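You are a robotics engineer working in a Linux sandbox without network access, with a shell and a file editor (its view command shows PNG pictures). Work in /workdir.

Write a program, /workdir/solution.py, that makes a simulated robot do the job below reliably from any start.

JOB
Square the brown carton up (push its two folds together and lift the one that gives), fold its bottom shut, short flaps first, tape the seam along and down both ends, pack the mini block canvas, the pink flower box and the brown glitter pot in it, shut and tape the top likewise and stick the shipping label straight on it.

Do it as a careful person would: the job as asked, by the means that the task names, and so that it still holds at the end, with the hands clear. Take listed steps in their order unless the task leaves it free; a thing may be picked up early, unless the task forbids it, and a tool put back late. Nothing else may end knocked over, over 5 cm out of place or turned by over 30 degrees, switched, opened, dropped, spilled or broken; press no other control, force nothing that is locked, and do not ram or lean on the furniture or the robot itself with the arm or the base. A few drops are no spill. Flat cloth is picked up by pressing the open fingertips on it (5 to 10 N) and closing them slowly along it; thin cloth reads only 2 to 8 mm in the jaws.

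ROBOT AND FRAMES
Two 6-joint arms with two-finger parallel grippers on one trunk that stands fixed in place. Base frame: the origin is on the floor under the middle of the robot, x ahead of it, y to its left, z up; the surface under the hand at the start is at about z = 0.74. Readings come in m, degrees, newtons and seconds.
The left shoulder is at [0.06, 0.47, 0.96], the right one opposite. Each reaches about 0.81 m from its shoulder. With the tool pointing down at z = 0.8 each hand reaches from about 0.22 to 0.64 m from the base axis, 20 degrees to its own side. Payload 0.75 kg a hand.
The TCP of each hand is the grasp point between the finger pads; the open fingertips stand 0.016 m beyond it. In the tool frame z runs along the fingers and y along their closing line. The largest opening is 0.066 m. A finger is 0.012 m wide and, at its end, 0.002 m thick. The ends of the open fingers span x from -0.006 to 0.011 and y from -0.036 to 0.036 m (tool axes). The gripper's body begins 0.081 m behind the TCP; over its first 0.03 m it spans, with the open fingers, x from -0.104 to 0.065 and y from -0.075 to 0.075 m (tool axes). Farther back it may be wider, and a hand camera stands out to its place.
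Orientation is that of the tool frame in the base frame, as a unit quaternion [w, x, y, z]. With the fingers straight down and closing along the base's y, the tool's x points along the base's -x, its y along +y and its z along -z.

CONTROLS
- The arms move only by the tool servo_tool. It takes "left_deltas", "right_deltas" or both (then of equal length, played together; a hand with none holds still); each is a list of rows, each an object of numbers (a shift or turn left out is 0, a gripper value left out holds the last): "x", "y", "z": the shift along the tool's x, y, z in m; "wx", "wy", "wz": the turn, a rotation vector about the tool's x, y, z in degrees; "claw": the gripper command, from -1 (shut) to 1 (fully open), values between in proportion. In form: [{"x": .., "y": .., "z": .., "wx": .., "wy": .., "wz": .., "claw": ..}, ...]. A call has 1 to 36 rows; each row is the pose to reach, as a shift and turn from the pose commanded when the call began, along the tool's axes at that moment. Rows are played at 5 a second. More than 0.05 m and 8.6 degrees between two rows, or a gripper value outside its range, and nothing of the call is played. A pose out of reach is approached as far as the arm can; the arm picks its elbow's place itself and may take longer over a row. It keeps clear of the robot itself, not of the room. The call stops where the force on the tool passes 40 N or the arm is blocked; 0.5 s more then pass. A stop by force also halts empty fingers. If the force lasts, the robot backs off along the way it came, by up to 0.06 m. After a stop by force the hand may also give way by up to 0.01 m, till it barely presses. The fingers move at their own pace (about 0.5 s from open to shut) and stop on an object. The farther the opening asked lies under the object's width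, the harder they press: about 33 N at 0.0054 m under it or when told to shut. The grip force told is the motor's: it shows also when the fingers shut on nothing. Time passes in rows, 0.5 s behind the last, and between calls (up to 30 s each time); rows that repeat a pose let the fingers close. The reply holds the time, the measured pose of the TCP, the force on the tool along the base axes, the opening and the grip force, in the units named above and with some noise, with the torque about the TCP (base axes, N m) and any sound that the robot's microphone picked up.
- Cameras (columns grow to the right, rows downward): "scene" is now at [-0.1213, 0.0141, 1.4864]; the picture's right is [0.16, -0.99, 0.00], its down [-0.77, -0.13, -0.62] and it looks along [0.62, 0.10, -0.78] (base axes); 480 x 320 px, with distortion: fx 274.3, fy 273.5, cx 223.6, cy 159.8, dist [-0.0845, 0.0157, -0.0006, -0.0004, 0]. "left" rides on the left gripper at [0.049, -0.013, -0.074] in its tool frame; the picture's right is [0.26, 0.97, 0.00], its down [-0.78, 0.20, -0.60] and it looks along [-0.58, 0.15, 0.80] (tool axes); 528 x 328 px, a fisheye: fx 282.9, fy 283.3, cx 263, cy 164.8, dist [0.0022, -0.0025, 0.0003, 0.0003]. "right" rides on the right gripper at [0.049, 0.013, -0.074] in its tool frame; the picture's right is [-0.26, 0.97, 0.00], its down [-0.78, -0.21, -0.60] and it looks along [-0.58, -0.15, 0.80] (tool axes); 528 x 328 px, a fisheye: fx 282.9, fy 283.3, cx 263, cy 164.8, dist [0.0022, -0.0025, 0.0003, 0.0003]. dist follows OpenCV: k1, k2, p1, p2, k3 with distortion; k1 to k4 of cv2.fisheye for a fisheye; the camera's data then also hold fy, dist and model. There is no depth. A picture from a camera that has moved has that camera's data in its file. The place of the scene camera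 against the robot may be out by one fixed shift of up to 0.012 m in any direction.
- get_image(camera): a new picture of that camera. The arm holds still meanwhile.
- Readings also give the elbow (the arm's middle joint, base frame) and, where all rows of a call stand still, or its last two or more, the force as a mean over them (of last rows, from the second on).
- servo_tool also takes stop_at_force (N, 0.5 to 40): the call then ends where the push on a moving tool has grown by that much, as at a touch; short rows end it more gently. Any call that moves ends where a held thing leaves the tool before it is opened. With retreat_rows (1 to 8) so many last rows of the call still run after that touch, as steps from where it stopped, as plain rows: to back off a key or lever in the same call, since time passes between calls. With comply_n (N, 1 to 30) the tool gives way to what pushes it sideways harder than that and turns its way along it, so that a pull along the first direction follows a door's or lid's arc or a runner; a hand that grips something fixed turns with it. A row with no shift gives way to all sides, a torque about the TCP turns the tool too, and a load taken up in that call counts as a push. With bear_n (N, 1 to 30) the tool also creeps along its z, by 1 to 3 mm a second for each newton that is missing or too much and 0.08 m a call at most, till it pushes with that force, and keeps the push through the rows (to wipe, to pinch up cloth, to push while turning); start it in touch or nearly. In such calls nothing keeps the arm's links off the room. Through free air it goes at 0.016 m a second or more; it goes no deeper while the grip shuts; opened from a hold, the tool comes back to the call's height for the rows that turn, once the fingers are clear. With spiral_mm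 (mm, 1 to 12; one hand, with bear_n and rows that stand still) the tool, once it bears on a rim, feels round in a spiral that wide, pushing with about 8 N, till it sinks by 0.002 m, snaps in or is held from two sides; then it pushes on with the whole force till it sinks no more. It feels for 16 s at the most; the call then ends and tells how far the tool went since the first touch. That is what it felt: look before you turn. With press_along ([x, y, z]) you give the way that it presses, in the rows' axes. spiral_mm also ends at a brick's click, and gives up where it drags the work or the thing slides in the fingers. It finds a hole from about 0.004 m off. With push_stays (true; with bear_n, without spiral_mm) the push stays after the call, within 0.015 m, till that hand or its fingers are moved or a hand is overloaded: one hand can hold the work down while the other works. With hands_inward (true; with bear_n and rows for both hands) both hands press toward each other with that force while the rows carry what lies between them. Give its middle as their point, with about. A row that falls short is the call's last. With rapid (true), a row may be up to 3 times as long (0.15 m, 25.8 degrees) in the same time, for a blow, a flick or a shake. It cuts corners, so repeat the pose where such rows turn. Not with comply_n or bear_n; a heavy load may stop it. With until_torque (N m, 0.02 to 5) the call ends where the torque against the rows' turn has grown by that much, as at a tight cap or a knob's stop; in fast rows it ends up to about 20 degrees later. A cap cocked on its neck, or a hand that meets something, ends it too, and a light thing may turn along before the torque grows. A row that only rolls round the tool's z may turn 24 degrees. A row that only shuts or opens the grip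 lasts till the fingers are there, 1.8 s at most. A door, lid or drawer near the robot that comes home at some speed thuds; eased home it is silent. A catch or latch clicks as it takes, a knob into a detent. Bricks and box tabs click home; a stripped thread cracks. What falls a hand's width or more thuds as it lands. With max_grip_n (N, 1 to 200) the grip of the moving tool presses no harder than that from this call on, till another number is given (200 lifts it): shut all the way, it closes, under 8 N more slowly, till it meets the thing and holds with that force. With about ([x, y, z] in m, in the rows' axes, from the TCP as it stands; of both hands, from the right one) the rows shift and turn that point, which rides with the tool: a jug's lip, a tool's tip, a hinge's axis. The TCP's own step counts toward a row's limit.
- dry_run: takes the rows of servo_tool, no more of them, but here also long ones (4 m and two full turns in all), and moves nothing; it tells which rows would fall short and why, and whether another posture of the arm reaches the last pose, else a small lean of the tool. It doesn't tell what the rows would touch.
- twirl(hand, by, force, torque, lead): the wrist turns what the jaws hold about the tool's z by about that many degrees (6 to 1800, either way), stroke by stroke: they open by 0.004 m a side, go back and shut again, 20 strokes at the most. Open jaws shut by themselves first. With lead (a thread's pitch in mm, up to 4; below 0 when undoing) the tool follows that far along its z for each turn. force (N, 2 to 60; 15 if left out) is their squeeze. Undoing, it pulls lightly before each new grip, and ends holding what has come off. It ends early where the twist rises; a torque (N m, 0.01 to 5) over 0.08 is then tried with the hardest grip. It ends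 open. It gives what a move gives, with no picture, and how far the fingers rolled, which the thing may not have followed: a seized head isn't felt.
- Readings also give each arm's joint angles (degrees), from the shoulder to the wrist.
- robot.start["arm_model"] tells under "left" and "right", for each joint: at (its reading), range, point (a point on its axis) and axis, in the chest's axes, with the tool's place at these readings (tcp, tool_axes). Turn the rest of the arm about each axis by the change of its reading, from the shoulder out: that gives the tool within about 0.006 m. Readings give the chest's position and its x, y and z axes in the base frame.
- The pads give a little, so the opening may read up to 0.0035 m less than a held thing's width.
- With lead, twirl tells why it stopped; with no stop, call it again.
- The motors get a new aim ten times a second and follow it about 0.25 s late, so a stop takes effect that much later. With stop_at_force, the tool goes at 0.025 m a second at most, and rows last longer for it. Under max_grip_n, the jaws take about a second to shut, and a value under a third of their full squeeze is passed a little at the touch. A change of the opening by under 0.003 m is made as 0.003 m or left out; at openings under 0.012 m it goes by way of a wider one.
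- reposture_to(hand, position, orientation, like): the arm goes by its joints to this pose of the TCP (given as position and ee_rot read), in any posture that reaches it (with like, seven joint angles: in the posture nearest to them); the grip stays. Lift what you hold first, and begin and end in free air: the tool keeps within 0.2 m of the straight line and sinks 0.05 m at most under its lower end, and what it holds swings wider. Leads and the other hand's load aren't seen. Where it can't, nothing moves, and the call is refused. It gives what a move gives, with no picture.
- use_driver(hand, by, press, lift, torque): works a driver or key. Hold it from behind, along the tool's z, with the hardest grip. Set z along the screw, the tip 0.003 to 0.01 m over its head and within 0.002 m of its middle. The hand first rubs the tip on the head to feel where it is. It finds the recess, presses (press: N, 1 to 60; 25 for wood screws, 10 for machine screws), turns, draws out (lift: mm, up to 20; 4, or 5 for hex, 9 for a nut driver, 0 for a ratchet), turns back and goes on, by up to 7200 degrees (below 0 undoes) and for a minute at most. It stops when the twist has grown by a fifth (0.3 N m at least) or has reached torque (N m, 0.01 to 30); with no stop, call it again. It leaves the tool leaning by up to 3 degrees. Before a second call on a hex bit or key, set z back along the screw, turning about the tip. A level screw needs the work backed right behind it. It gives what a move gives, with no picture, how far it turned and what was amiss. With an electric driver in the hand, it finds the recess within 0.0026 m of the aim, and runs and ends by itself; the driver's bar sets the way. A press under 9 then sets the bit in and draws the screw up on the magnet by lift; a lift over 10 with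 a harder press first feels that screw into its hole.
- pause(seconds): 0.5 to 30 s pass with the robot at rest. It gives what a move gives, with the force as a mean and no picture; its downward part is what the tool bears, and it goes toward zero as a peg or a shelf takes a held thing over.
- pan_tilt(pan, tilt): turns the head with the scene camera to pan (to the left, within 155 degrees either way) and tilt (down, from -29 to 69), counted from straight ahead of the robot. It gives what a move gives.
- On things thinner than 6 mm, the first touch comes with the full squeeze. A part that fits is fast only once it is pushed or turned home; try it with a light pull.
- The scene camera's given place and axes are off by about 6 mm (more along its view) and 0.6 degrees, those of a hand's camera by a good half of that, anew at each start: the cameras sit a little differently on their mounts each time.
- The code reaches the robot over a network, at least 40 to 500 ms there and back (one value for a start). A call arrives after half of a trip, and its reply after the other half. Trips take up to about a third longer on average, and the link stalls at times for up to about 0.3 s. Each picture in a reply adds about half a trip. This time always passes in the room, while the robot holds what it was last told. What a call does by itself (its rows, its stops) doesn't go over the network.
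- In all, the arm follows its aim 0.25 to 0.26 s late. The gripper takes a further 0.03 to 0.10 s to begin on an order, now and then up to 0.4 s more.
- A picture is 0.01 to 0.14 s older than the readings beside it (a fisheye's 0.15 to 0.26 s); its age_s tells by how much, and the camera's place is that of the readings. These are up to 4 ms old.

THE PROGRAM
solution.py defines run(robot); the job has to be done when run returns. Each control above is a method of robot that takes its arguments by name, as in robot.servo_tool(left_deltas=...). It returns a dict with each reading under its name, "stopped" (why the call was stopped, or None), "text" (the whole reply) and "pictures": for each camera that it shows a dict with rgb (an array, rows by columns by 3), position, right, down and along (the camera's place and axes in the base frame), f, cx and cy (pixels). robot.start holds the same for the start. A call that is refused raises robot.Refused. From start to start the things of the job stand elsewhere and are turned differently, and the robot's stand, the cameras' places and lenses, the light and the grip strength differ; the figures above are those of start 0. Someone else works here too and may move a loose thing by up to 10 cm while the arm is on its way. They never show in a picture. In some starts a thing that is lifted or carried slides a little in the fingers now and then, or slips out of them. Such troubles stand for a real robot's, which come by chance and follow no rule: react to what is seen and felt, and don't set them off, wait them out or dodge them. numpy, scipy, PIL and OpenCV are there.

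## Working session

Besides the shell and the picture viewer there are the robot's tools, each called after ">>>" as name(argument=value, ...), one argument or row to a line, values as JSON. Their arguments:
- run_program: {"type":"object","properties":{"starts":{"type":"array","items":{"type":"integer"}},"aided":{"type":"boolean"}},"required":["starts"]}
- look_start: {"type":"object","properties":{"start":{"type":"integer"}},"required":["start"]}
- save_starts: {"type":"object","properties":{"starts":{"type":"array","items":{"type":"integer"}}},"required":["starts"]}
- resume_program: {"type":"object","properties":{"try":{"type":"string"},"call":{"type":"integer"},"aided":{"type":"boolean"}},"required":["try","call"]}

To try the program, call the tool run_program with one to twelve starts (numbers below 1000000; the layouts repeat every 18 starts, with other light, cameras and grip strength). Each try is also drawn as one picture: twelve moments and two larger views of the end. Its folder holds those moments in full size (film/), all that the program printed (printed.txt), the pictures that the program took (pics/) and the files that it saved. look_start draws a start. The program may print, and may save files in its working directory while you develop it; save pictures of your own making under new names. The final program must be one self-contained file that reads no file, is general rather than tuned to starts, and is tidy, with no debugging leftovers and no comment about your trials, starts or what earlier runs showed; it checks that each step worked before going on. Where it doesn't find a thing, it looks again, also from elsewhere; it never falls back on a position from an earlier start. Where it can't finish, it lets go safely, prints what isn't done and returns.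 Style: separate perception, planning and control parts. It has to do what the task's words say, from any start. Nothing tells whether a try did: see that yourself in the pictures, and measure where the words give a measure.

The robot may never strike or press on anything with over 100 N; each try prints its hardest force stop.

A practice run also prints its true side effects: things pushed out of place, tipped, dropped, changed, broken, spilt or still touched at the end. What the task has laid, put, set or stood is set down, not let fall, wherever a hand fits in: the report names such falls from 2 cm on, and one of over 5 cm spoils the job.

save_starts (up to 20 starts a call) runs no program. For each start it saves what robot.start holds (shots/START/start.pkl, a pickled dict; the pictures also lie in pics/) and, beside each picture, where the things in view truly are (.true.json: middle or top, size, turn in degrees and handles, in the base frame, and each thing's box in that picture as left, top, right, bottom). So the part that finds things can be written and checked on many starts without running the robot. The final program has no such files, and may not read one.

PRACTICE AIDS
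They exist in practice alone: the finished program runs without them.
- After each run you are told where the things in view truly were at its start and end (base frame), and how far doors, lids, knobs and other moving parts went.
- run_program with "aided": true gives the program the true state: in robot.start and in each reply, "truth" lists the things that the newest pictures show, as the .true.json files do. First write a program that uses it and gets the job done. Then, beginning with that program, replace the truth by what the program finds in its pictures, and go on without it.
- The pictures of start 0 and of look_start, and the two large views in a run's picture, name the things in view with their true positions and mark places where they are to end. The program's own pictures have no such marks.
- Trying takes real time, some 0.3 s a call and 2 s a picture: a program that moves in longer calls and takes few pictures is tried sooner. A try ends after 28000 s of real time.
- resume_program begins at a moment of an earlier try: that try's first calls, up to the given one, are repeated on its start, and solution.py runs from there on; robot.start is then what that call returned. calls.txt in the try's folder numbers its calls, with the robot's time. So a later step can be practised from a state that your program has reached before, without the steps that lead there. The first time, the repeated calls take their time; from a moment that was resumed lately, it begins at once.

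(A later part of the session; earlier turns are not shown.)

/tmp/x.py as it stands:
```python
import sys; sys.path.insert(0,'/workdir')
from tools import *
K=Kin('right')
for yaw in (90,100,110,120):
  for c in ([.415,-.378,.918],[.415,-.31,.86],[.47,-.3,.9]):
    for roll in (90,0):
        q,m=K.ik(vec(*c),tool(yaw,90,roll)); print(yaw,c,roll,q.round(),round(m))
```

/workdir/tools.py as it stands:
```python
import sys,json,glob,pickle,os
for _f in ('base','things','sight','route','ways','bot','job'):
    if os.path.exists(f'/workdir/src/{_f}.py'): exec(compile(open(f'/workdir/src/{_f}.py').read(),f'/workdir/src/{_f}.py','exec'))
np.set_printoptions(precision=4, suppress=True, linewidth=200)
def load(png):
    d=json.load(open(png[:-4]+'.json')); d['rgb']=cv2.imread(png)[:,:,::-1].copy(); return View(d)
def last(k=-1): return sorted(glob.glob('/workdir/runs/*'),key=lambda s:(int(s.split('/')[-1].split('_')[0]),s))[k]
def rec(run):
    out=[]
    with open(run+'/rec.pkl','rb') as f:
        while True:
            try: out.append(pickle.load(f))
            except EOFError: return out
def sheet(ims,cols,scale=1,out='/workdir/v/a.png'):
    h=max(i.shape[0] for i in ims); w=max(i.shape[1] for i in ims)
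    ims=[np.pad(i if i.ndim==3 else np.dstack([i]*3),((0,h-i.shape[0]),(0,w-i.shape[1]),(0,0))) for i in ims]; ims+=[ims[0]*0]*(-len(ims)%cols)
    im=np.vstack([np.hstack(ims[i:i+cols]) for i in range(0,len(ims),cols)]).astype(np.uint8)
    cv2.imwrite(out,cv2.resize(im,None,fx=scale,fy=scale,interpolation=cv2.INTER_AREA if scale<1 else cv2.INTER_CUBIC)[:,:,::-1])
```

```bash
cd /workdir && ls && cat mk.sh && cat dev/x.py && wc src/*.py
```

```text
__pycache__
all.sh
an1.py
an2.py
an3.py
an4.py
an5.py
an6.py
build.sh
calib_design.py
calls.py
chk.py
data.py
dev
e.py
ed.py
exp
fe.py
fitc.py
fitj.py
grab.py
join.sh
last.sh
lay.py
lg.sh
log.txt
mk.sh
mont.py
old
pics
r3.py
r4.py
r5.py
r6.py
reach.py
reach2.py
res.sh
res2.sh
runs
sh.sh
sheet.py
shots
show.sh
sim.py
solution.py
src
start0
t.sh
t_arms.py
t_at.py
t_c3.py
t_c4.py
t_c5.py
t_c6.py
t_cal.py
t_cal2.py
t_cal3.py
t_cal4.py
t_cal5.py
t_can.py
t_can2.py
t_dim.py
t_drag.py
t_ex.py
t_ex2.py
t_ex3.py
t_ex4.py
t_ex5.py
t_find.py
t_fing.py
t_fl.py
t_flap.py
t_free.py
t_g5.py
t_g6.py
t_gap.py
t_gr.py
t_gun.py
t_gun2.py
t_gun3.py
t_gun4.py
t_hh.py
t_hug.py
t_in.py
t_lab.py
t_lead.py
t_lead2.py
t_lt.py
t_lw.py
t_m2.py
t_map.py
t_mask.py
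t_ov.py
t_pick.py
t_plan.py
t_plan2.py
t_plan3.py
t_plan4.py
t_plan5.py
t_rec.py
t_room.py
t_room2.py
t_rt.py
t_rt2.py
t_seam.py
t_seam2.py
t_seam3.py
t_seat.py
t_seat2.py
t_seat3.py
t_see.py
t_see2.py
t_see3.py
t_sh.py
t_sh2.py
t_shot.py
t_sl.py
t_sq.py
t_st.py
t_tail.py
t_tip.py
t_tip2.py
t_x.py
t_x2.py
tl.sh
tools.py
tt.py
v
#!/bin/bash
# mk.sh [dev files] : src/*.py (+ dev files) -> solution.py
cd /workdir; : > solution.py; first=1
for f in src/base.py src/things.py src/sight.py src/route.py src/ways.py src/bot.py src/job.py "$@"; do
  [ -f $f ] || continue; [ $first = 1 ] || printf '\n\n' >> solution.py; first=0; cat $f >> solution.py; done; python3 -m py_compile solution.py
python3 /workdir/chk.py
TRIES=4
def run(robot):
    j=start(robot); j.do(*ALL)
   263   1366   9913 src/base.py
   198   1299  10735 src/bot.py
   746   3783  36851 src/job.py
   162   1066   8136 src/route.py
   398   2745  21303 src/sight.py
   284   1617  12092 src/things.py
   511   3755  27799 src/ways.py
  2562  15631 126829 total
```

```bash
cd /workdir && ./mk.sh dev/dbg.py dev/x.py && df -h . | tail -1 && du -sh runs
```

```text
/dev/vda        252G  5.6G   76G   7% /
3.6G	runs
```

>>> run_program(
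  starts=[78,64,65,66,67,68,69,70,71,72,73,74],
  aided=true,
)

```text
start 78: the program ran to its end; ended at 1354 s after 703 calls; force stops 0; side effects: none; picture: runs/132_start78/film.png
truly, at the start (base frame, m): brown carton middle [0.375, -0.004, 0.742], turned -90.0 degrees; mini block canvas middle [0.35, 0.185, 0.757], turned 127.0 degrees; brown carton inside top [0.326, -0.004, 0.823], turned -90.0 degrees; pink flower box middle [0.322, 0.303, 0.757], turned -160.0 degrees; brown glitter pot middle [0.572, 0.075, 0.76], turned 75.0 degrees; shipping label middle [0.581, 0.219, 0.815], turned -87.0 degrees; brown carton left bottom flap middle [0.283, 0.026, 0.748], turned to 0.0 degrees (shut 90.0, open 0.0); brown carton front bottom flap middle [0.279, -0.004, 0.742], turned to 0.0 degrees (shut 90.0, open 0.0); brown carton left wall middle [0.375, 0.026, 0.748], turned to 2.0 degrees (shut 90.0, open 0.0); brown carton back bottom flap middle [0.28, -0.164, 0.751], turned to 0.0 degrees (shut 90.0, open 0.0); brown carton back wall middle [0.377, -0.164, 0.751], turned to 178.0 degrees (shut 90.0, open 0.0); brown carton left top flap middle [0.468, 0.027, 0.748], turned to 0.0 degrees (shut 90.0, open 0.0); label feeder middle [0.607, 0.22, 0.777], turned -87.0 degrees; brown carton front top flap middle [0.472, -0.003, 0.742], turned to 0.0 degrees (shut 90.0, open 0.0); brown carton back top flap middle [0.473, -0.163, 0.751], turned to 0.0 degrees (shut 90.0, open 0.0)
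truly, at the end (base frame, m): brown carton middle [0.463, -0.161, 0.797], turned -70.0 degrees; shipping label middle [0.355, -0.199, 0.855], turned -161.0 degrees; brown carton right top flap middle [0.411, -0.261, 0.846], turned to 95.0 degrees (shut 90.0, open 0.0); brown carton right wall middle [0.426, -0.298, 0.797], turned to 87.6 degrees (shut 90.0, open 0.0); red tape gun middle [0.468, -0.406, 0.769], turned 0.0 degrees; brown carton back top flap middle [0.35, -0.211, 0.853], turned to 90.3 degrees (shut 90.0, open 0.0); brown carton back wall middle [0.312, -0.225, 0.797], turned to 92.4 degrees (shut 90.0, open 0.0); brown carton front top flap middle [0.425, -0.176, 0.853], turned to 90.5 degrees (shut 90.0, open 0.0); label feeder middle [0.607, 0.22, 0.777], turned -87.0 degrees; brown carton left top flap middle [0.364, -0.125, 0.843], turned to 98.6 degrees (shut 90.0, open 0.0); brown carton left wall middle [0.348, -0.088, 0.797], turned to 87.6 degrees (shut 90.0, open 0.0)
truly, parts that move: brown carton left bottom flap turns from 90 (shut) to 0 (open) degrees: 0 at the start, 0 to 167.6 on the way, 89.7 at the end; brown carton front bottom flap turns from 90 (shut) to 0 (open) degrees: 0 at the start, -0.1 to 90.6 on the way, 90 at the end; brown carton left wall turns from 90 (shut) to 0 (open) degrees: 2 at the start, 2 to 135 on the way, 87.6 at the end; brown carton back bottom flap turns from 90 (shut) to 0 (open) degrees: 0 at the start, 0 to 90.5 on the way, 90 at the end; brown carton back wall turns from 90 (shut) to 0 (open) degrees: 178 at the start, 45 to 178 on the way, 92.4 at the end; brown carton left top flap turns from 90 (shut) to 0 (open) degrees: 0 at the start, 0 to 166.4 on the way, 98.6 at the end; brown carton front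 top flap turns from 90 (shut) to 0 (open) degrees: 0 at the start, -1.4 to 90.5 on the way, 90.5 at the end; brown carton back top flap turns from 90 (shut) to 0 (open) degrees: 0 at the start, -1.8 to 90.4 on the way, 90.3 at the end
trouble: the tape gun has slipped in the hand

start 64: the program ran to its end; ended at 1452 s after 760 calls; force stops 0; side effects: none; picture: runs/132_start64/film.png
truly, at the start (base frame, m): brown carton middle [0.435, -0.09, 0.742], turned -90.0 degrees; mini block canvas middle [0.344, 0.134, 0.757], turned -97.0 degrees; brown carton inside top [0.385, -0.09, 0.823], turned -90.0 degrees; pink flower box middle [0.387, 0.254, 0.757], turned 86.0 degrees; brown glitter pot middle [0.45, 0.155, 0.76], turned 126.0 degrees; shipping label middle [0.545, 0.175, 0.815], turned -90.0 degrees; brown carton left bottom flap middle [0.343, -0.06, 0.748], turned to 0.0 degrees (shut 90.0, open 0.0); brown carton front bottom flap middle [0.339, -0.09, 0.742], turned to 0.0 degrees (shut 90.0, open 0.0); brown carton left wall middle [0.435, -0.06, 0.748], turned to 2.0 degrees (shut 90.0, open 0.0); brown carton back bottom flap middle [0.339, -0.25, 0.751], turned to 0.0 degrees (shut 90.0, open 0.0); label feeder middle [0.571, 0.175, 0.777], turned -90.0 degrees; brown carton back wall middle [0.435, -0.25, 0.751], turned to 178.0 degrees (shut 90.0, open 0.0); brown carton left top flap middle [0.527, -0.06, 0.748], turned to 0.0 degrees (shut 90.0, open 0.0); brown carton front top flap middle [0.531, -0.09, 0.742], turned to 0.0 degrees (shut 90.0, open 0.0); brown carton back top flap middle [0.531, -0.25, 0.751], turned to 0.0 degrees (shut 90.0, open 0.0); carton leaflet middle [0.759, -0.17, 0.873], turned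 -90.0 degrees
truly, at the end (base frame, m): brown carton middle [0.465, -0.159, 0.797], turned -68.0 degrees; shipping label middle [0.357, -0.201, 0.855], turned -158.0 degrees; red tape gun middle [0.465, -0.514, 0.769], turned 10.0 degrees; brown carton right top flap middle [0.416, -0.259, 0.846], turned to 94.1 degrees (shut 90.0, open 0.0); brown carton right wall middle [0.432, -0.296, 0.797], turned to 87.6 degrees (shut 90.0, open 0.0); brown carton back top flap middle [0.354, -0.211, 0.853], turned to 90.3 degrees (shut 90.0, open 0.0); brown carton back wall middle [0.316, -0.226, 0.797], turned to 92.4 degrees (shut 90.0, open 0.0); label feeder middle [0.571, 0.175, 0.777], turned -90.0 degrees; brown carton front top flap middle [0.427, -0.174, 0.853], turned to 90.4 degrees (shut 90.0, open 0.0); brown carton left top flap middle [0.365, -0.126, 0.844], turned to 96.8 degrees (shut 90.0, open 0.0); brown carton left wall middle [0.348, -0.089, 0.797], turned to 87.6 degrees (shut 90.0, open 0.0)
truly, parts that move: brown carton left bottom flap turns from 90 (shut) to 0 (open) degrees: 0 at the start, 0 to 165.5 on the way, 89.7 at the end; brown carton front bottom flap turns from 90 (shut) to 0 (open) degrees: 0 at the start, -0.4 to 90.5 on the way, 90 at the end; brown carton left wall turns from 90 (shut) to 0 (open) degrees: 2 at the start, 2 to 135 on the way, 87.6 at the end; brown carton back bottom flap turns from 90 (shut) to 0 (open) degrees: 0 at the start, -0.9 to 90.4 on the way, 90 at the end; brown carton back wall turns from 90 (shut) to 0 (open) degrees: 178 at the start, 45 to 178 on the way, 92.4 at the end; brown carton left top flap turns from 90 (shut) to 0 (open) degrees: 0 at the start, 0 to 164.7 on the way, 96.8 at the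 end; brown carton front top flap turns from 90 (shut) to 0 (open) degrees: 0 at the start, -1.8 to 90.5 on the way, 90.4 at the end; brown carton back top flap turns from 90 (shut) to 0 (open) degrees: 0 at the start, -1.8 to 90.4 on the way, 90.3 at the end
trouble: the tape is not all on

start 65: the program ran to its end; ended at 1423 s after 655 calls; force stops 0; side effects: brown glitter pot was let fall 3 cm into its place; picture: runs/132_start65/film.png
truly, at the start (base frame, m): brown carton middle [0.385, -0.14, 0.742], turned -90.0 degrees; mini block canvas middle [0.359, 0.153, 0.757], turned -93.0 degrees; brown carton inside top [0.335, -0.14, 0.823], turned -90.0 degrees; pink flower box middle [0.273, 0.181, 0.757], turned 6.0 degrees; brown glitter pot middle [0.399, 0.065, 0.76], turned -119.0 degrees; shipping label middle [0.495, 0.125, 0.815], turned -90.0 degrees; brown carton left wall middle [0.385, -0.11, 0.748], turned to 2.0 degrees (shut 90.0, open 0.0); brown carton left bottom flap middle [0.293, -0.11, 0.748], turned to 0.0 degrees (shut 90.0, open 0.0); brown carton front bottom flap middle [0.289, -0.14, 0.742], turned to 0.0 degrees (shut 90.0, open 0.0); brown carton back wall middle [0.385, -0.3, 0.751], turned to 178.0 degrees (shut 90.0, open 0.0); brown carton left top flap middle [0.477, -0.11, 0.748], turned to 0.0 degrees (shut 90.0, open 0.0); brown carton front top flap middle [0.481, -0.14, 0.742], turned to 0.0 degrees (shut 90.0, open 0.0); brown carton back bottom flap middle [0.289, -0.3, 0.751], turned to 0.0 degrees (shut 90.0, open 0.0); brown carton back top flap middle [0.481, -0.3, 0.751], turned to 0.0 degrees (shut 90.0, open 0.0); label feeder middle [0.521, 0.125, 0.777], turned -90.0 degrees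; carton leaflet middle [0.709, -0.22, 0.873], turned -90.0 degrees
truly, at the end (base frame, m): brown carton middle [0.466, -0.184, 0.797], turned -66.0 degrees; brown glitter pot middle [0.415, 0.234, 0.76], turned 118.0 degrees; shipping label middle [0.362, -0.231, 0.855], turned -156.0 degrees; red tape gun middle [0.432, -0.555, 0.769], turned 7.0 degrees; brown carton right top flap middle [0.421, -0.286, 0.845], turned to 95.9 degrees (shut 90.0, open 0.0); brown carton right wall middle [0.44, -0.323, 0.797], turned to 87.6 degrees (shut 90.0, open 0.0); brown carton back top flap middle [0.357, -0.241, 0.853], turned to 90.3 degrees (shut 90.0, open 0.0); brown carton back wall middle [0.32, -0.258, 0.797], turned to 92.4 degrees (shut 90.0, open 0.0); label feeder middle [0.521, 0.125, 0.777], turned -90.0 degrees; brown carton front top flap middle [0.429, -0.201, 0.853], turned to 90.4 degrees (shut 90.0, open 0.0); brown carton back bottom flap middle [0.357, -0.241, 0.742], turned to 90.0 degrees (shut 90.0, open 0.0); brown carton left top flap middle [0.365, -0.155, 0.845], turned to 95.9 degrees (shut 90.0, open 0.0)
truly, parts that move: brown carton left wall turns from 90 (shut) to 0 (open) degrees: 2 at the start, 2 to 135 on the way, 87.6 at the end; brown carton left bottom flap turns from 90 (shut) to 0 (open) degrees: 0 at the start, 0 to 167.3 on the way, 89.8 at the end; brown carton front bottom flap turns from 90 (shut) to 0 (open) degrees: 0 at the start, -0.7 to 90.5 on the way, 90 at the end; brown carton back wall turns from 90 (shut) to 0 (open) degrees: 178 at the start, 45 to 178 on the way, 92.4 at the end; brown carton left top flap turns from 90 (shut) to 0 (open) degrees: 0 at the start, 0 to 163.2 on the way, 95.9 at the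 end; brown carton front top flap turns from 90 (shut) to 0 (open) degrees: 0 at the start, 0 to 90.4 on the way, 90.4 at the end; brown carton back bottom flap turns from 90 (shut) to 0 (open) degrees: 0 at the start, -1 to 90.4 on the way, 90 at the end; brown carton back top flap turns from 90 (shut) to 0 (open) degrees: 0 at the start, -1.5 to 90.5 on the way, 90.3 at the end
trouble: a hand was stopped (stopped in row 4 (left hand): the held t

start 66: the program ran to its end; ended at 1188 s after 678 calls; force stops 0; side effects: none; picture: runs/132_start66/film.png
truly, at the start (base frame, m): mini block canvas middle [0.37, -0.049, 0.757], turned 175.0 degrees; brown carton inside top [0.493, -0.186, 0.823], turned -101.0 degrees; pink flower box middle [0.458, 0.131, 0.757], turned -13.0 degrees; brown glitter pot middle [0.517, -0.001, 0.76], turned -61.0 degrees; shipping label middle [0.627, 0.058, 0.815], turned -76.0 degrees; brown carton front bottom flap middle [0.447, -0.177, 0.742], turned to 0.0 degrees (shut 90.0, open 0.0); brown carton left bottom flap middle [0.457, -0.149, 0.748], turned to 0.0 degrees (shut 90.0, open 0.0); brown carton back bottom flap middle [0.416, -0.334, 0.751], turned to 0.0 degrees (shut 90.0, open 0.0); brown carton left wall middle [0.547, -0.166, 0.748], turned to 2.0 degrees (shut 90.0, open 0.0); brown carton back wall middle [0.511, -0.353, 0.751], turned to 178.0 degrees (shut 90.0, open 0.0); brown carton left top flap middle [0.638, -0.184, 0.748], turned to 0.0 degrees (shut 90.0, open 0.0); brown carton front top flap middle [0.636, -0.215, 0.742], turned to 0.0 degrees (shut 90.0, open 0.0); brown carton back top flap middle [0.605, -0.372, 0.751], turned to 0.0 degrees (shut 90.0, open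 0.0)
truly, at the end (base frame, m): brown carton middle [0.461, -0.173, 0.797], turned -69.0 degrees; shipping label middle [0.354, -0.216, 0.855], turned -161.0 degrees; brown carton right top flap middle [0.41, -0.272, 0.847], turned to 93.5 degrees (shut 90.0, open 0.0); brown carton right wall middle [0.427, -0.31, 0.797], turned to 87.6 degrees (shut 90.0, open 0.0); brown carton back top flap middle [0.349, -0.223, 0.853], turned to 90.3 degrees (shut 90.0, open 0.0); brown carton back wall middle [0.311, -0.238, 0.797], turned to 92.4 degrees (shut 90.0, open 0.0); red tape gun middle [0.53, -0.555, 0.769], turned 20.0 degrees; brown carton front top flap middle [0.423, -0.187, 0.853], turned to 90.4 degrees (shut 90.0, open 0.0); brown carton left top flap middle [0.362, -0.138, 0.844], turned to 96.9 degrees (shut 90.0, open 0.0); brown carton left wall middle [0.345, -0.101, 0.797], turned to 87.6 degrees (shut 90.0, open 0.0)
truly, parts that move: brown carton front bottom flap turns from 90 (shut) to 0 (open) degrees: 0 at the start, 0 to 90.6 on the way, 90 at the end; brown carton left bottom flap turns from 90 (shut) to 0 (open) degrees: 0 at the start, 0 to 167.7 on the way, 89.7 at the end; brown carton back bottom flap turns from 90 (shut) to 0 (open) degrees: 0 at the start, -0.3 to 90.4 on the way, 90.1 at the end; brown carton left wall turns from 90 (shut) to 0 (open) degrees: 2 at the start, 2 to 135 on the way, 87.6 at the end; brown carton back wall turns from 90 (shut) to 0 (open) degrees: 178 at the start, 45 to 178 on the way, 92.4 at the end; brown carton left top flap turns from 90 (shut) to 0 (open) degrees: 0 at the start, 0 to 163 on the way, 96.9 at the end; brown carton front top flap turns from 90 (shut) to 0 (open) degrees: 0 at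 the start, -1.3 to 90.5 on the way, 90.4 at the end; brown carton back top flap turns from 90 (shut) to 0 (open) degrees: 0 at the start, -1.8 to 90.4 on the way, 90.3 at the end
trouble: a short flap does not stay folded

start 67: the program ran to its end; ended at 1434 s after 655 calls; force stops 0; side effects: none; picture: runs/132_start67/film.png
truly, at the start (base frame, m): brown carton middle [0.385, -0.14, 0.742], turned -90.0 degrees; mini block canvas middle [0.3, 0.05, 0.757], turned -87.0 degrees; brown carton inside top [0.335, -0.14, 0.823], turned -90.0 degrees; pink flower box middle [0.394, 0.137, 0.757], turned 79.0 degrees; brown glitter pot middle [0.405, 0.025, 0.76], turned -90.0 degrees; shipping label middle [0.495, 0.125, 0.815], turned -90.0 degrees; brown carton back top flap middle [0.481, -0.3, 0.751], turned to 0.0 degrees (shut 90.0, open 0.0); brown carton back wall middle [0.385, -0.3, 0.751], turned to 178.0 degrees (shut 90.0, open 0.0); brown carton back bottom flap middle [0.289, -0.3, 0.751], turned to 0.0 degrees (shut 90.0, open 0.0); brown carton front top flap middle [0.481, -0.14, 0.742], turned to 0.0 degrees (shut 90.0, open 0.0); brown carton left top flap middle [0.477, -0.11, 0.748], turned to 0.0 degrees (shut 90.0, open 0.0); brown carton left wall middle [0.385, -0.11, 0.748], turned to 2.0 degrees (shut 90.0, open 0.0); carton leaflet middle [0.709, -0.22, 0.873], turned -90.0 degrees; label feeder middle [0.521, 0.125, 0.777], turned -90.0 degrees; brown carton front bottom flap middle [0.289, -0.14, 0.742], turned to 0.0 degrees (shut 90.0, open 0.0); brown carton left bottom flap middle [0.293, -0.11, 0.748], turned to 0.0 degrees (shut 90.0, open 0.0)
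truly, at the end (base frame, m): brown carton middle [0.461, -0.177, 0.797], turned -69.0 degrees; shipping label middle [0.354, -0.22, 0.855], turned -158.0 degrees; red tape gun middle [0.418, -0.561, 0.769], turned 8.0 degrees; brown carton right top flap middle [0.411, -0.277, 0.844], turned to 97.3 degrees (shut 90.0, open 0.0); brown carton right wall middle [0.427, -0.314, 0.797], turned to 87.6 degrees (shut 90.0, open 0.0); brown carton back top flap middle [0.349, -0.228, 0.853], turned to 90.4 degrees (shut 90.0, open 0.0); brown carton back wall middle [0.311, -0.242, 0.797], turned to 92.4 degrees (shut 90.0, open 0.0); label feeder middle [0.521, 0.125, 0.777], turned -90.0 degrees; brown carton front top flap middle [0.423, -0.191, 0.853], turned to 90.4 degrees (shut 90.0, open 0.0); brown carton left top flap middle [0.362, -0.142, 0.844], turned to 96.7 degrees (shut 90.0, open 0.0); brown carton left wall middle [0.345, -0.105, 0.797], turned to 87.6 degrees (shut 90.0, open 0.0)
truly, parts that move: brown carton back top flap turns from 90 (shut) to 0 (open) degrees: 0 at the start, -1.8 to 90.5 on the way, 90.4 at the end; brown carton back wall turns from 90 (shut) to 0 (open) degrees: 178 at the start, 45 to 178 on the way, 92.4 at the end; brown carton back bottom flap turns from 90 (shut) to 0 (open) degrees: 0 at the start, 0 to 90.5 on the way, 90 at the end; brown carton front top flap turns from 90 (shut) to 0 (open) degrees: 0 at the start, -0.8 to 90.5 on the way, 90.4 at the end; brown carton left top flap turns from 90 (shut) to 0 (open) degrees: 0 at the start, 0 to 162.4 on the way, 96.7 at the end; brown carton left wall turns from 90 (shut) to 0 (open) degrees: 2 at the start, 2 to 135 on the way, 87.6 at the end; brown carton front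 bottom flap turns from 90 (shut) to 0 (open) degrees: 0 at the start, 0 to 90.5 on the way, 90 at the end; brown carton left bottom flap turns from 90 (shut) to 0 (open) degrees: 0 at the start, 0 to 170.1 on the way, 89.7 at the end

start 68: the program ran to its end; ended at 1997 s after 1041 calls; force stops 0; side effects: none; picture: runs/132_start68/film.png
truly, at the start (base frame, m): mini block canvas middle [0.342, 0.115, 0.757], turned -80.0 degrees; brown carton inside top [0.395, -0.087, 0.823], turned -109.0 degrees; pink flower box middle [0.476, 0.231, 0.757], turned 53.0 degrees; brown glitter pot middle [0.446, 0.129, 0.76], turned 141.0 degrees; shipping label middle [0.598, 0.183, 0.815], turned -107.0 degrees; brown carton left bottom flap middle [0.364, -0.044, 0.748], turned to 0.0 degrees (shut 90.0, open 0.0); brown carton front bottom flap middle [0.35, -0.072, 0.742], turned to 0.0 degrees (shut 90.0, open 0.0); brown carton left wall middle [0.451, -0.074, 0.748], turned to 2.0 degrees (shut 90.0, open 0.0); brown carton back bottom flap middle [0.298, -0.223, 0.751], turned to 0.0 degrees (shut 90.0, open 0.0); brown carton back wall middle [0.39, -0.254, 0.751], turned to 178.0 degrees (shut 90.0, open 0.0); brown carton left top flap middle [0.539, -0.105, 0.748], turned to 0.0 degrees (shut 90.0, open 0.0); brown carton front top flap middle [0.533, -0.134, 0.742], turned to 0.0 degrees (shut 90.0, open 0.0); brown carton back top flap middle [0.481, -0.285, 0.751], turned to 0.0 degrees (shut 90.0, open 0.0); label feeder middle [0.623, 0.175, 0.777], turned -107.0 degrees
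truly, at the end (base frame, m): brown carton middle [0.462, -0.173, 0.797], turned -69.0 degrees; shipping label middle [0.354, -0.214, 0.855], turned -160.0 degrees; brown carton right top flap middle [0.41, -0.273, 0.845], turned to 95.5 degrees (shut 90.0, open 0.0); red tape gun middle [0.47, -0.488, 0.769], turned 15.0 degrees; brown carton right wall middle [0.426, -0.31, 0.797], turned to 87.6 degrees (shut 90.0, open 0.0); brown carton back top flap middle [0.349, -0.223, 0.853], turned to 90.4 degrees (shut 90.0, open 0.0); brown carton back wall middle [0.311, -0.237, 0.797], turned to 92.4 degrees (shut 90.0, open 0.0); brown carton front top flap middle [0.424, -0.188, 0.853], turned to 90.4 degrees (shut 90.0, open 0.0); brown carton left top flap middle [0.363, -0.138, 0.845], turned to 96.1 degrees (shut 90.0, open 0.0); label feeder middle [0.623, 0.175, 0.777], turned -107.0 degrees
truly, parts that move: brown carton left bottom flap turns from 90 (shut) to 0 (open) degrees: 0 at the start, 0 to 167 on the way, 89.7 at the end; brown carton front bottom flap turns from 90 (shut) to 0 (open) degrees: 0 at the start, -0.6 to 90.5 on the way, 90 at the end; brown carton left wall turns from 90 (shut) to 0 (open) degrees: 2 at the start, 2 to 135 on the way, 87.6 at the end; brown carton back bottom flap turns from 90 (shut) to 0 (open) degrees: 0 at the start, -0.9 to 90.4 on the way, 90 at the end; brown carton back wall turns from 90 (shut) to 0 (open) degrees: 178 at the start, 45 to 178 on the way, 92.4 at the end; brown carton left top flap turns from 90 (shut) to 0 (open) degrees: 0 at the start, 0 to 163.1 on the way, 96.1 at the end; brown carton front top flap turns from 90 (shut) to 0 (open) degrees: 0 at the start, -0.2 to 90.6 on the way, 90.4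 at the end; brown carton back top flap turns from 90 (shut) to 0 (open) degrees: 0 at the start, -1.8 to 90.4 on the way, 90.4 at the end
trouble: the tape is not all on
trouble: the tape is not all on
trouble: the tape is not all on

start 69: the program ran to its end; ended at 1262 s after 639 calls; force stops 0; side effects: none; picture: runs/132_start69/film.png
truly, at the start (base frame, m): brown carton middle [0.425, -0.116, 0.742], turned -74.0 degrees; mini block canvas middle [0.351, 0.064, 0.757], turned -97.0 degrees; brown carton inside top [0.377, -0.129, 0.823], turned -74.0 degrees; pink flower box middle [0.327, 0.185, 0.757], turned -151.0 degrees; brown glitter pot middle [0.449, 0.071, 0.76], turned 72.0 degrees; shipping label middle [0.533, 0.184, 0.815], turned -79.0 degrees; brown carton left bottom flap middle [0.328, -0.112, 0.748], turned to 0.0 degrees (shut 90.0, open 0.0); brown carton front bottom flap middle [0.332, -0.142, 0.742], turned to 0.0 degrees (shut 90.0, open 0.0); brown carton left wall middle [0.417, -0.087, 0.748], turned to 2.0 degrees (shut 90.0, open 0.0); label feeder middle [0.558, 0.189, 0.777], turned -79.0 degrees; brown carton left top flap middle [0.506, -0.062, 0.748], turned to 0.0 degrees (shut 90.0, open 0.0); brown carton back bottom flap middle [0.375, -0.296, 0.751], turned to 0.0 degrees (shut 90.0, open 0.0); brown carton front top flap middle [0.518, -0.09, 0.742], turned to 0.0 degrees (shut 90.0, open 0.0); brown carton back wall middle [0.468, -0.27, 0.751], turned to 178.0 degrees (shut 90.0, open 0.0); brown carton back top flap middle [0.561, -0.243, 0.751], turned to 0.0 degrees (shut 90.0, open 0.0)
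truly, at the end (base frame, m): brown carton middle [0.464, -0.172, 0.797], turned -69.0 degrees; shipping label middle [0.356, -0.208, 0.855], turned -159.0 degrees; red tape gun middle [0.456, -0.519, 0.769], turned 8.0 degrees; brown carton right top flap middle [0.413, -0.271, 0.846], turned to 93.9 degrees (shut 90.0, open 0.0); brown carton right wall middle [0.429, -0.308, 0.797], turned to 87.6 degrees (shut 90.0, open 0.0); brown carton back top flap middle [0.352, -0.222, 0.853], turned to 90.3 degrees (shut 90.0, open 0.0); brown carton back wall middle [0.314, -0.236, 0.797], turned to 92.4 degrees (shut 90.0, open 0.0); label feeder middle [0.558, 0.189, 0.777], turned -79.0 degrees; brown carton front top flap middle [0.426, -0.186, 0.853], turned to 90.4 degrees (shut 90.0, open 0.0); brown carton left top flap middle [0.365, -0.137, 0.843], turned to 98.1 degrees (shut 90.0, open 0.0)
truly, parts that move: brown carton left bottom flap turns from 90 (shut) to 0 (open) degrees: 0 at the start, 0 to 165.5 on the way, 89.7 at the end; brown carton front bottom flap turns from 90 (shut) to 0 (open) degrees: 0 at the start, -0.8 to 90.5 on the way, 90 at the end; brown carton left wall turns from 90 (shut) to 0 (open) degrees: 2 at the start, 2 to 135 on the way, 87.6 at the end; brown carton left top flap turns from 90 (shut) to 0 (open) degrees: 0 at the start, 0 to 172 on the way, 98.1 at the end; brown carton back bottom flap turns from 90 (shut) to 0 (open) degrees: 0 at the start, -1.5 to 90.5 on the way, 90.1 at the end; brown carton front top flap turns from 90 (shut) to 0 (open) degrees: 0 at the start, -0.7 to 90.5 on the way, 90.4 at the end; brown carton back wall turns from 90 (shut) to 0 (open) degrees: 178 at the start, 45 to 178 on the way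, 92.4 at the end; brown carton back top flap turns from 90 (shut) to 0 (open) degrees: 0 at the start, -1.8 to 90.4 on the way, 90.3 at the end

start 70: the program ran to its end; ended at 1263 s after 693 calls; force stops 0; side effects: none; picture: runs/132_start70/film.png
truly, at the start (base frame, m): brown carton middle [0.363, -0.181, 0.742], turned -79.0 degrees; mini block canvas middle [0.36, 0.059, 0.757], turned 124.0 degrees; brown carton inside top [0.315, -0.19, 0.823], turned -79.0 degrees; pink flower box middle [0.332, 0.204, 0.757], turned 126.0 degrees; brown glitter pot middle [0.481, 0.001, 0.76], turned 33.0 degrees; shipping label middle [0.555, 0.129, 0.815], turned -73.0 degrees; brown carton left wall middle [0.358, -0.151, 0.748], turned to 2.0 degrees (shut 90.0, open 0.0); brown carton left top flap middle [0.449, -0.133, 0.748], turned to 0.0 degrees (shut 90.0, open 0.0); brown carton front top flap middle [0.458, -0.162, 0.742], turned to 0.0 degrees (shut 90.0, open 0.0); brown carton left bottom flap middle [0.267, -0.169, 0.748], turned to 0.0 degrees (shut 90.0, open 0.0); brown carton front bottom flap middle [0.269, -0.199, 0.742], turned to 0.0 degrees (shut 90.0, open 0.0); brown carton back wall middle [0.394, -0.338, 0.751], turned to 178.0 degrees (shut 90.0, open 0.0); brown carton back top flap middle [0.488, -0.319, 0.751], turned to 0.0 degrees (shut 90.0, open 0.0); brown carton back bottom flap middle [0.299, -0.356, 0.751], turned to 0.0 degrees (shut 90.0, open 0.0); carton leaflet middle [0.713, -0.241, 0.873], turned -93.0 degrees; red tape gun middle [0.418, -0.522, 0.769], turned 24.0 degrees
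truly, at the end (base frame, m): brown carton middle [0.464, -0.157, 0.797], turned -69.0 degrees; shipping label middle [0.355, -0.196, 0.855], turned -159.0 degrees; red tape gun middle [0.406, -0.528, 0.769], turned 24.0 degrees; brown carton right top flap middle [0.413, -0.257, 0.844], turned to 97.0 degrees (shut 90.0, open 0.0); brown carton right wall middle [0.429, -0.294, 0.797], turned to 87.6 degrees (shut 90.0, open 0.0); brown carton back top flap middle [0.351, -0.208, 0.853], turned to 90.4 degrees (shut 90.0, open 0.0); brown carton back wall middle [0.314, -0.223, 0.797], turned to 92.4 degrees (shut 90.0, open 0.0); brown carton front top flap middle [0.426, -0.172, 0.853], turned to 90.4 degrees (shut 90.0, open 0.0); label feeder middle [0.579, 0.136, 0.777], turned -73.0 degrees; brown carton left top flap middle [0.364, -0.123, 0.845], turned to 95.7 degrees (shut 90.0, open 0.0); brown carton left wall middle [0.348, -0.086, 0.797], turned to 87.6 degrees (shut 90.0, open 0.0)
truly, parts that move: brown carton left wall turns from 90 (shut) to 0 (open) degrees: 2 at the start, 2 to 135 on the way, 87.6 at the end; brown carton left top flap turns from 90 (shut) to 0 (open) degrees: 0 at the start, 0 to 165.6 on the way, 95.7 at the end; brown carton front top flap turns from 90 (shut) to 0 (open) degrees: 0 at the start, -3.3 to 90.4 on the way, 90.4 at the end; brown carton left bottom flap turns from 90 (shut) to 0 (open) degrees: 0 at the start, 0 to 167.2 on the way, 89.8 at the end; brown carton front bottom flap turns from 90 (shut) to 0 (open) degrees: 0 at the start, -0.7 to 90.6 on the way, 90.1 at the end; brown carton back wall turns from 90 (shut) to 0 (open) degrees: 178 at the start, 45 to 178 on the way, 92.4 at the end; brown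 carton back top flap turns from 90 (shut) to 0 (open) degrees: 0 at the start, -1.8 to 90.5 on the way, 90.4 at the end; brown carton back bottom flap turns from 90 (shut) to 0 (open) degrees: 0 at the start, -1.5 to 90.6 on the way, 90.1 at the end

start 71: the program ran to its end; ended at 1200 s after 627 calls; force stops 0; side effects: none; picture: runs/132_start71/film.png
truly, at the start (base frame, m): brown carton middle [0.435, -0.09, 0.742], turned -90.0 degrees; mini block canvas middle [0.448, 0.184, 0.757], turned 164.0 degrees; brown carton inside top [0.385, -0.09, 0.823], turned -90.0 degrees; pink flower box middle [0.35, 0.2, 0.757], turned -94.0 degrees; brown glitter pot middle [0.315, 0.11, 0.76], turned 0.0 degrees; shipping label middle [0.545, 0.175, 0.815], turned -90.0 degrees; brown carton left bottom flap middle [0.343, -0.06, 0.748], turned to 0.0 degrees (shut 90.0, open 0.0); brown carton front bottom flap middle [0.339, -0.09, 0.742], turned to 0.0 degrees (shut 90.0, open 0.0); brown carton back bottom flap middle [0.339, -0.25, 0.751], turned to 0.0 degrees (shut 90.0, open 0.0); brown carton left wall middle [0.435, -0.06, 0.748], turned to 2.0 degrees (shut 90.0, open 0.0); brown carton back wall middle [0.435, -0.25, 0.751], turned to 178.0 degrees (shut 90.0, open 0.0); brown carton left top flap middle [0.527, -0.06, 0.748], turned to 0.0 degrees (shut 90.0, open 0.0); brown carton front top flap middle [0.531, -0.09, 0.742], turned to 0.0 degrees (shut 90.0, open 0.0); label feeder middle [0.571, 0.175, 0.777], turned -90.0 degrees; brown carton back top flap middle [0.531, -0.25, 0.751], turned to 0.0 degrees (shut 90.0, open 0.0)
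truly, at the end (base frame, m): brown carton middle [0.464, -0.157, 0.797], turned -69.0 degrees; shipping label middle [0.356, -0.199, 0.855], turned -158.0 degrees; red tape gun middle [0.459, -0.515, 0.769], turned 8.0 degrees; brown carton right top flap middle [0.413, -0.257, 0.844], turned to 96.7 degrees (shut 90.0, open 0.0); brown carton right wall middle [0.429, -0.294, 0.797], turned to 87.6 degrees (shut 90.0, open 0.0); brown carton back top flap middle [0.352, -0.208, 0.853], turned to 90.4 degrees (shut 90.0, open 0.0); brown carton back wall middle [0.314, -0.223, 0.797], turned to 92.4 degrees (shut 90.0, open 0.0); label feeder middle [0.571, 0.175, 0.777], turned -90.0 degrees; brown carton front top flap middle [0.426, -0.172, 0.853], turned to 90.4 degrees (shut 90.0, open 0.0); brown carton left top flap middle [0.364, -0.123, 0.845], turned to 96.1 degrees (shut 90.0, open 0.0); brown carton left wall middle [0.348, -0.086, 0.797], turned to 87.6 degrees (shut 90.0, open 0.0)
truly, parts that move: brown carton left bottom flap turns from 90 (shut) to 0 (open) degrees: 0 at the start, 0 to 168.2 on the way, 89.8 at the end; brown carton front bottom flap turns from 90 (shut) to 0 (open) degrees: 0 at the start, 0 to 90.5 on the way, 90 at the end; brown carton back bottom flap turns from 90 (shut) to 0 (open) degrees: 0 at the start, -0.8 to 90.5 on the way, 90.1 at the end; brown carton left wall turns from 90 (shut) to 0 (open) degrees: 2 at the start, 2 to 135 on the way, 87.6 at the end; brown carton back wall turns from 90 (shut) to 0 (open) degrees: 178 at the start, 45 to 178 on the way, 92.4 at the end; brown carton left top flap turns from 90 (shut) to 0 (open) degrees: 0 at the start, 0 to 165.3 on the way, 96.1 at the end; brown carton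 front top flap turns from 90 (shut) to 0 (open) degrees: 0 at the start, -1.7 to 90.4 on the way, 90.4 at the end; brown carton back top flap turns from 90 (shut) to 0 (open) degrees: 0 at the start, -1.8 to 90.5 on the way, 90.4 at the end

start 72: the program ran to its end; ended at 1257 s after 656 calls; force stops 0; side effects: none; picture: runs/132_start72/film.png
truly, at the start (base frame, m): brown carton middle [0.422, -0.118, 0.742], turned -86.0 degrees; mini block canvas middle [0.333, 0.07, 0.757], turned -72.0 degrees; brown carton inside top [0.373, -0.122, 0.823], turned -86.0 degrees; pink flower box middle [0.364, 0.203, 0.757], turned -141.0 degrees; brown glitter pot middle [0.497, 0.037, 0.76], turned -92.0 degrees; shipping label middle [0.49, 0.184, 0.815], turned -94.0 degrees; brown carton left bottom flap middle [0.328, -0.095, 0.748], turned to 0.0 degrees (shut 90.0, open 0.0); brown carton front bottom flap middle [0.326, -0.125, 0.742], turned to 0.0 degrees (shut 90.0, open 0.0); label feeder middle [0.516, 0.182, 0.777], turned -94.0 degrees; brown carton left wall middle [0.42, -0.088, 0.748], turned to 2.0 degrees (shut 90.0, open 0.0); brown carton back bottom flap middle [0.339, -0.285, 0.751], turned to 0.0 degrees (shut 90.0, open 0.0); brown carton back wall middle [0.435, -0.278, 0.751], turned to 178.0 degrees (shut 90.0, open 0.0); brown carton left top flap middle [0.512, -0.081, 0.748], turned to 0.0 degrees (shut 90.0, open 0.0); brown carton front top flap middle [0.518, -0.111, 0.742], turned to 0.0 degrees (shut 90.0, open 0.0); brown carton back top flap middle [0.531, -0.27, 0.751], turned to 0.0 degrees (shut 90.0, open 0.0)
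truly, at the end (base frame, m): brown carton middle [0.463, -0.173, 0.797], turned -69.0 degrees; shipping label middle [0.353, -0.211, 0.855], turned -158.0 degrees; brown carton right top flap middle [0.413, -0.273, 0.846], turned to 95.0 degrees (shut 90.0, open 0.0); brown carton right wall middle [0.429, -0.31, 0.797], turned to 87.6 degrees (shut 90.0, open 0.0); brown carton back top flap middle [0.351, -0.224, 0.853], turned to 90.3 degrees (shut 90.0, open 0.0); label feeder middle [0.516, 0.182, 0.777], turned -94.0 degrees; brown carton back wall middle [0.313, -0.239, 0.797], turned to 92.4 degrees (shut 90.0, open 0.0); red tape gun middle [0.532, -0.468, 0.769], turned -8.0 degrees; brown carton front top flap middle [0.425, -0.188, 0.853], turned to 90.4 degrees (shut 90.0, open 0.0); brown carton left top flap middle [0.363, -0.139, 0.844], turned to 96.6 degrees (shut 90.0, open 0.0); brown carton left wall middle [0.347, -0.102, 0.797], turned to 87.6 degrees (shut 90.0, open 0.0)
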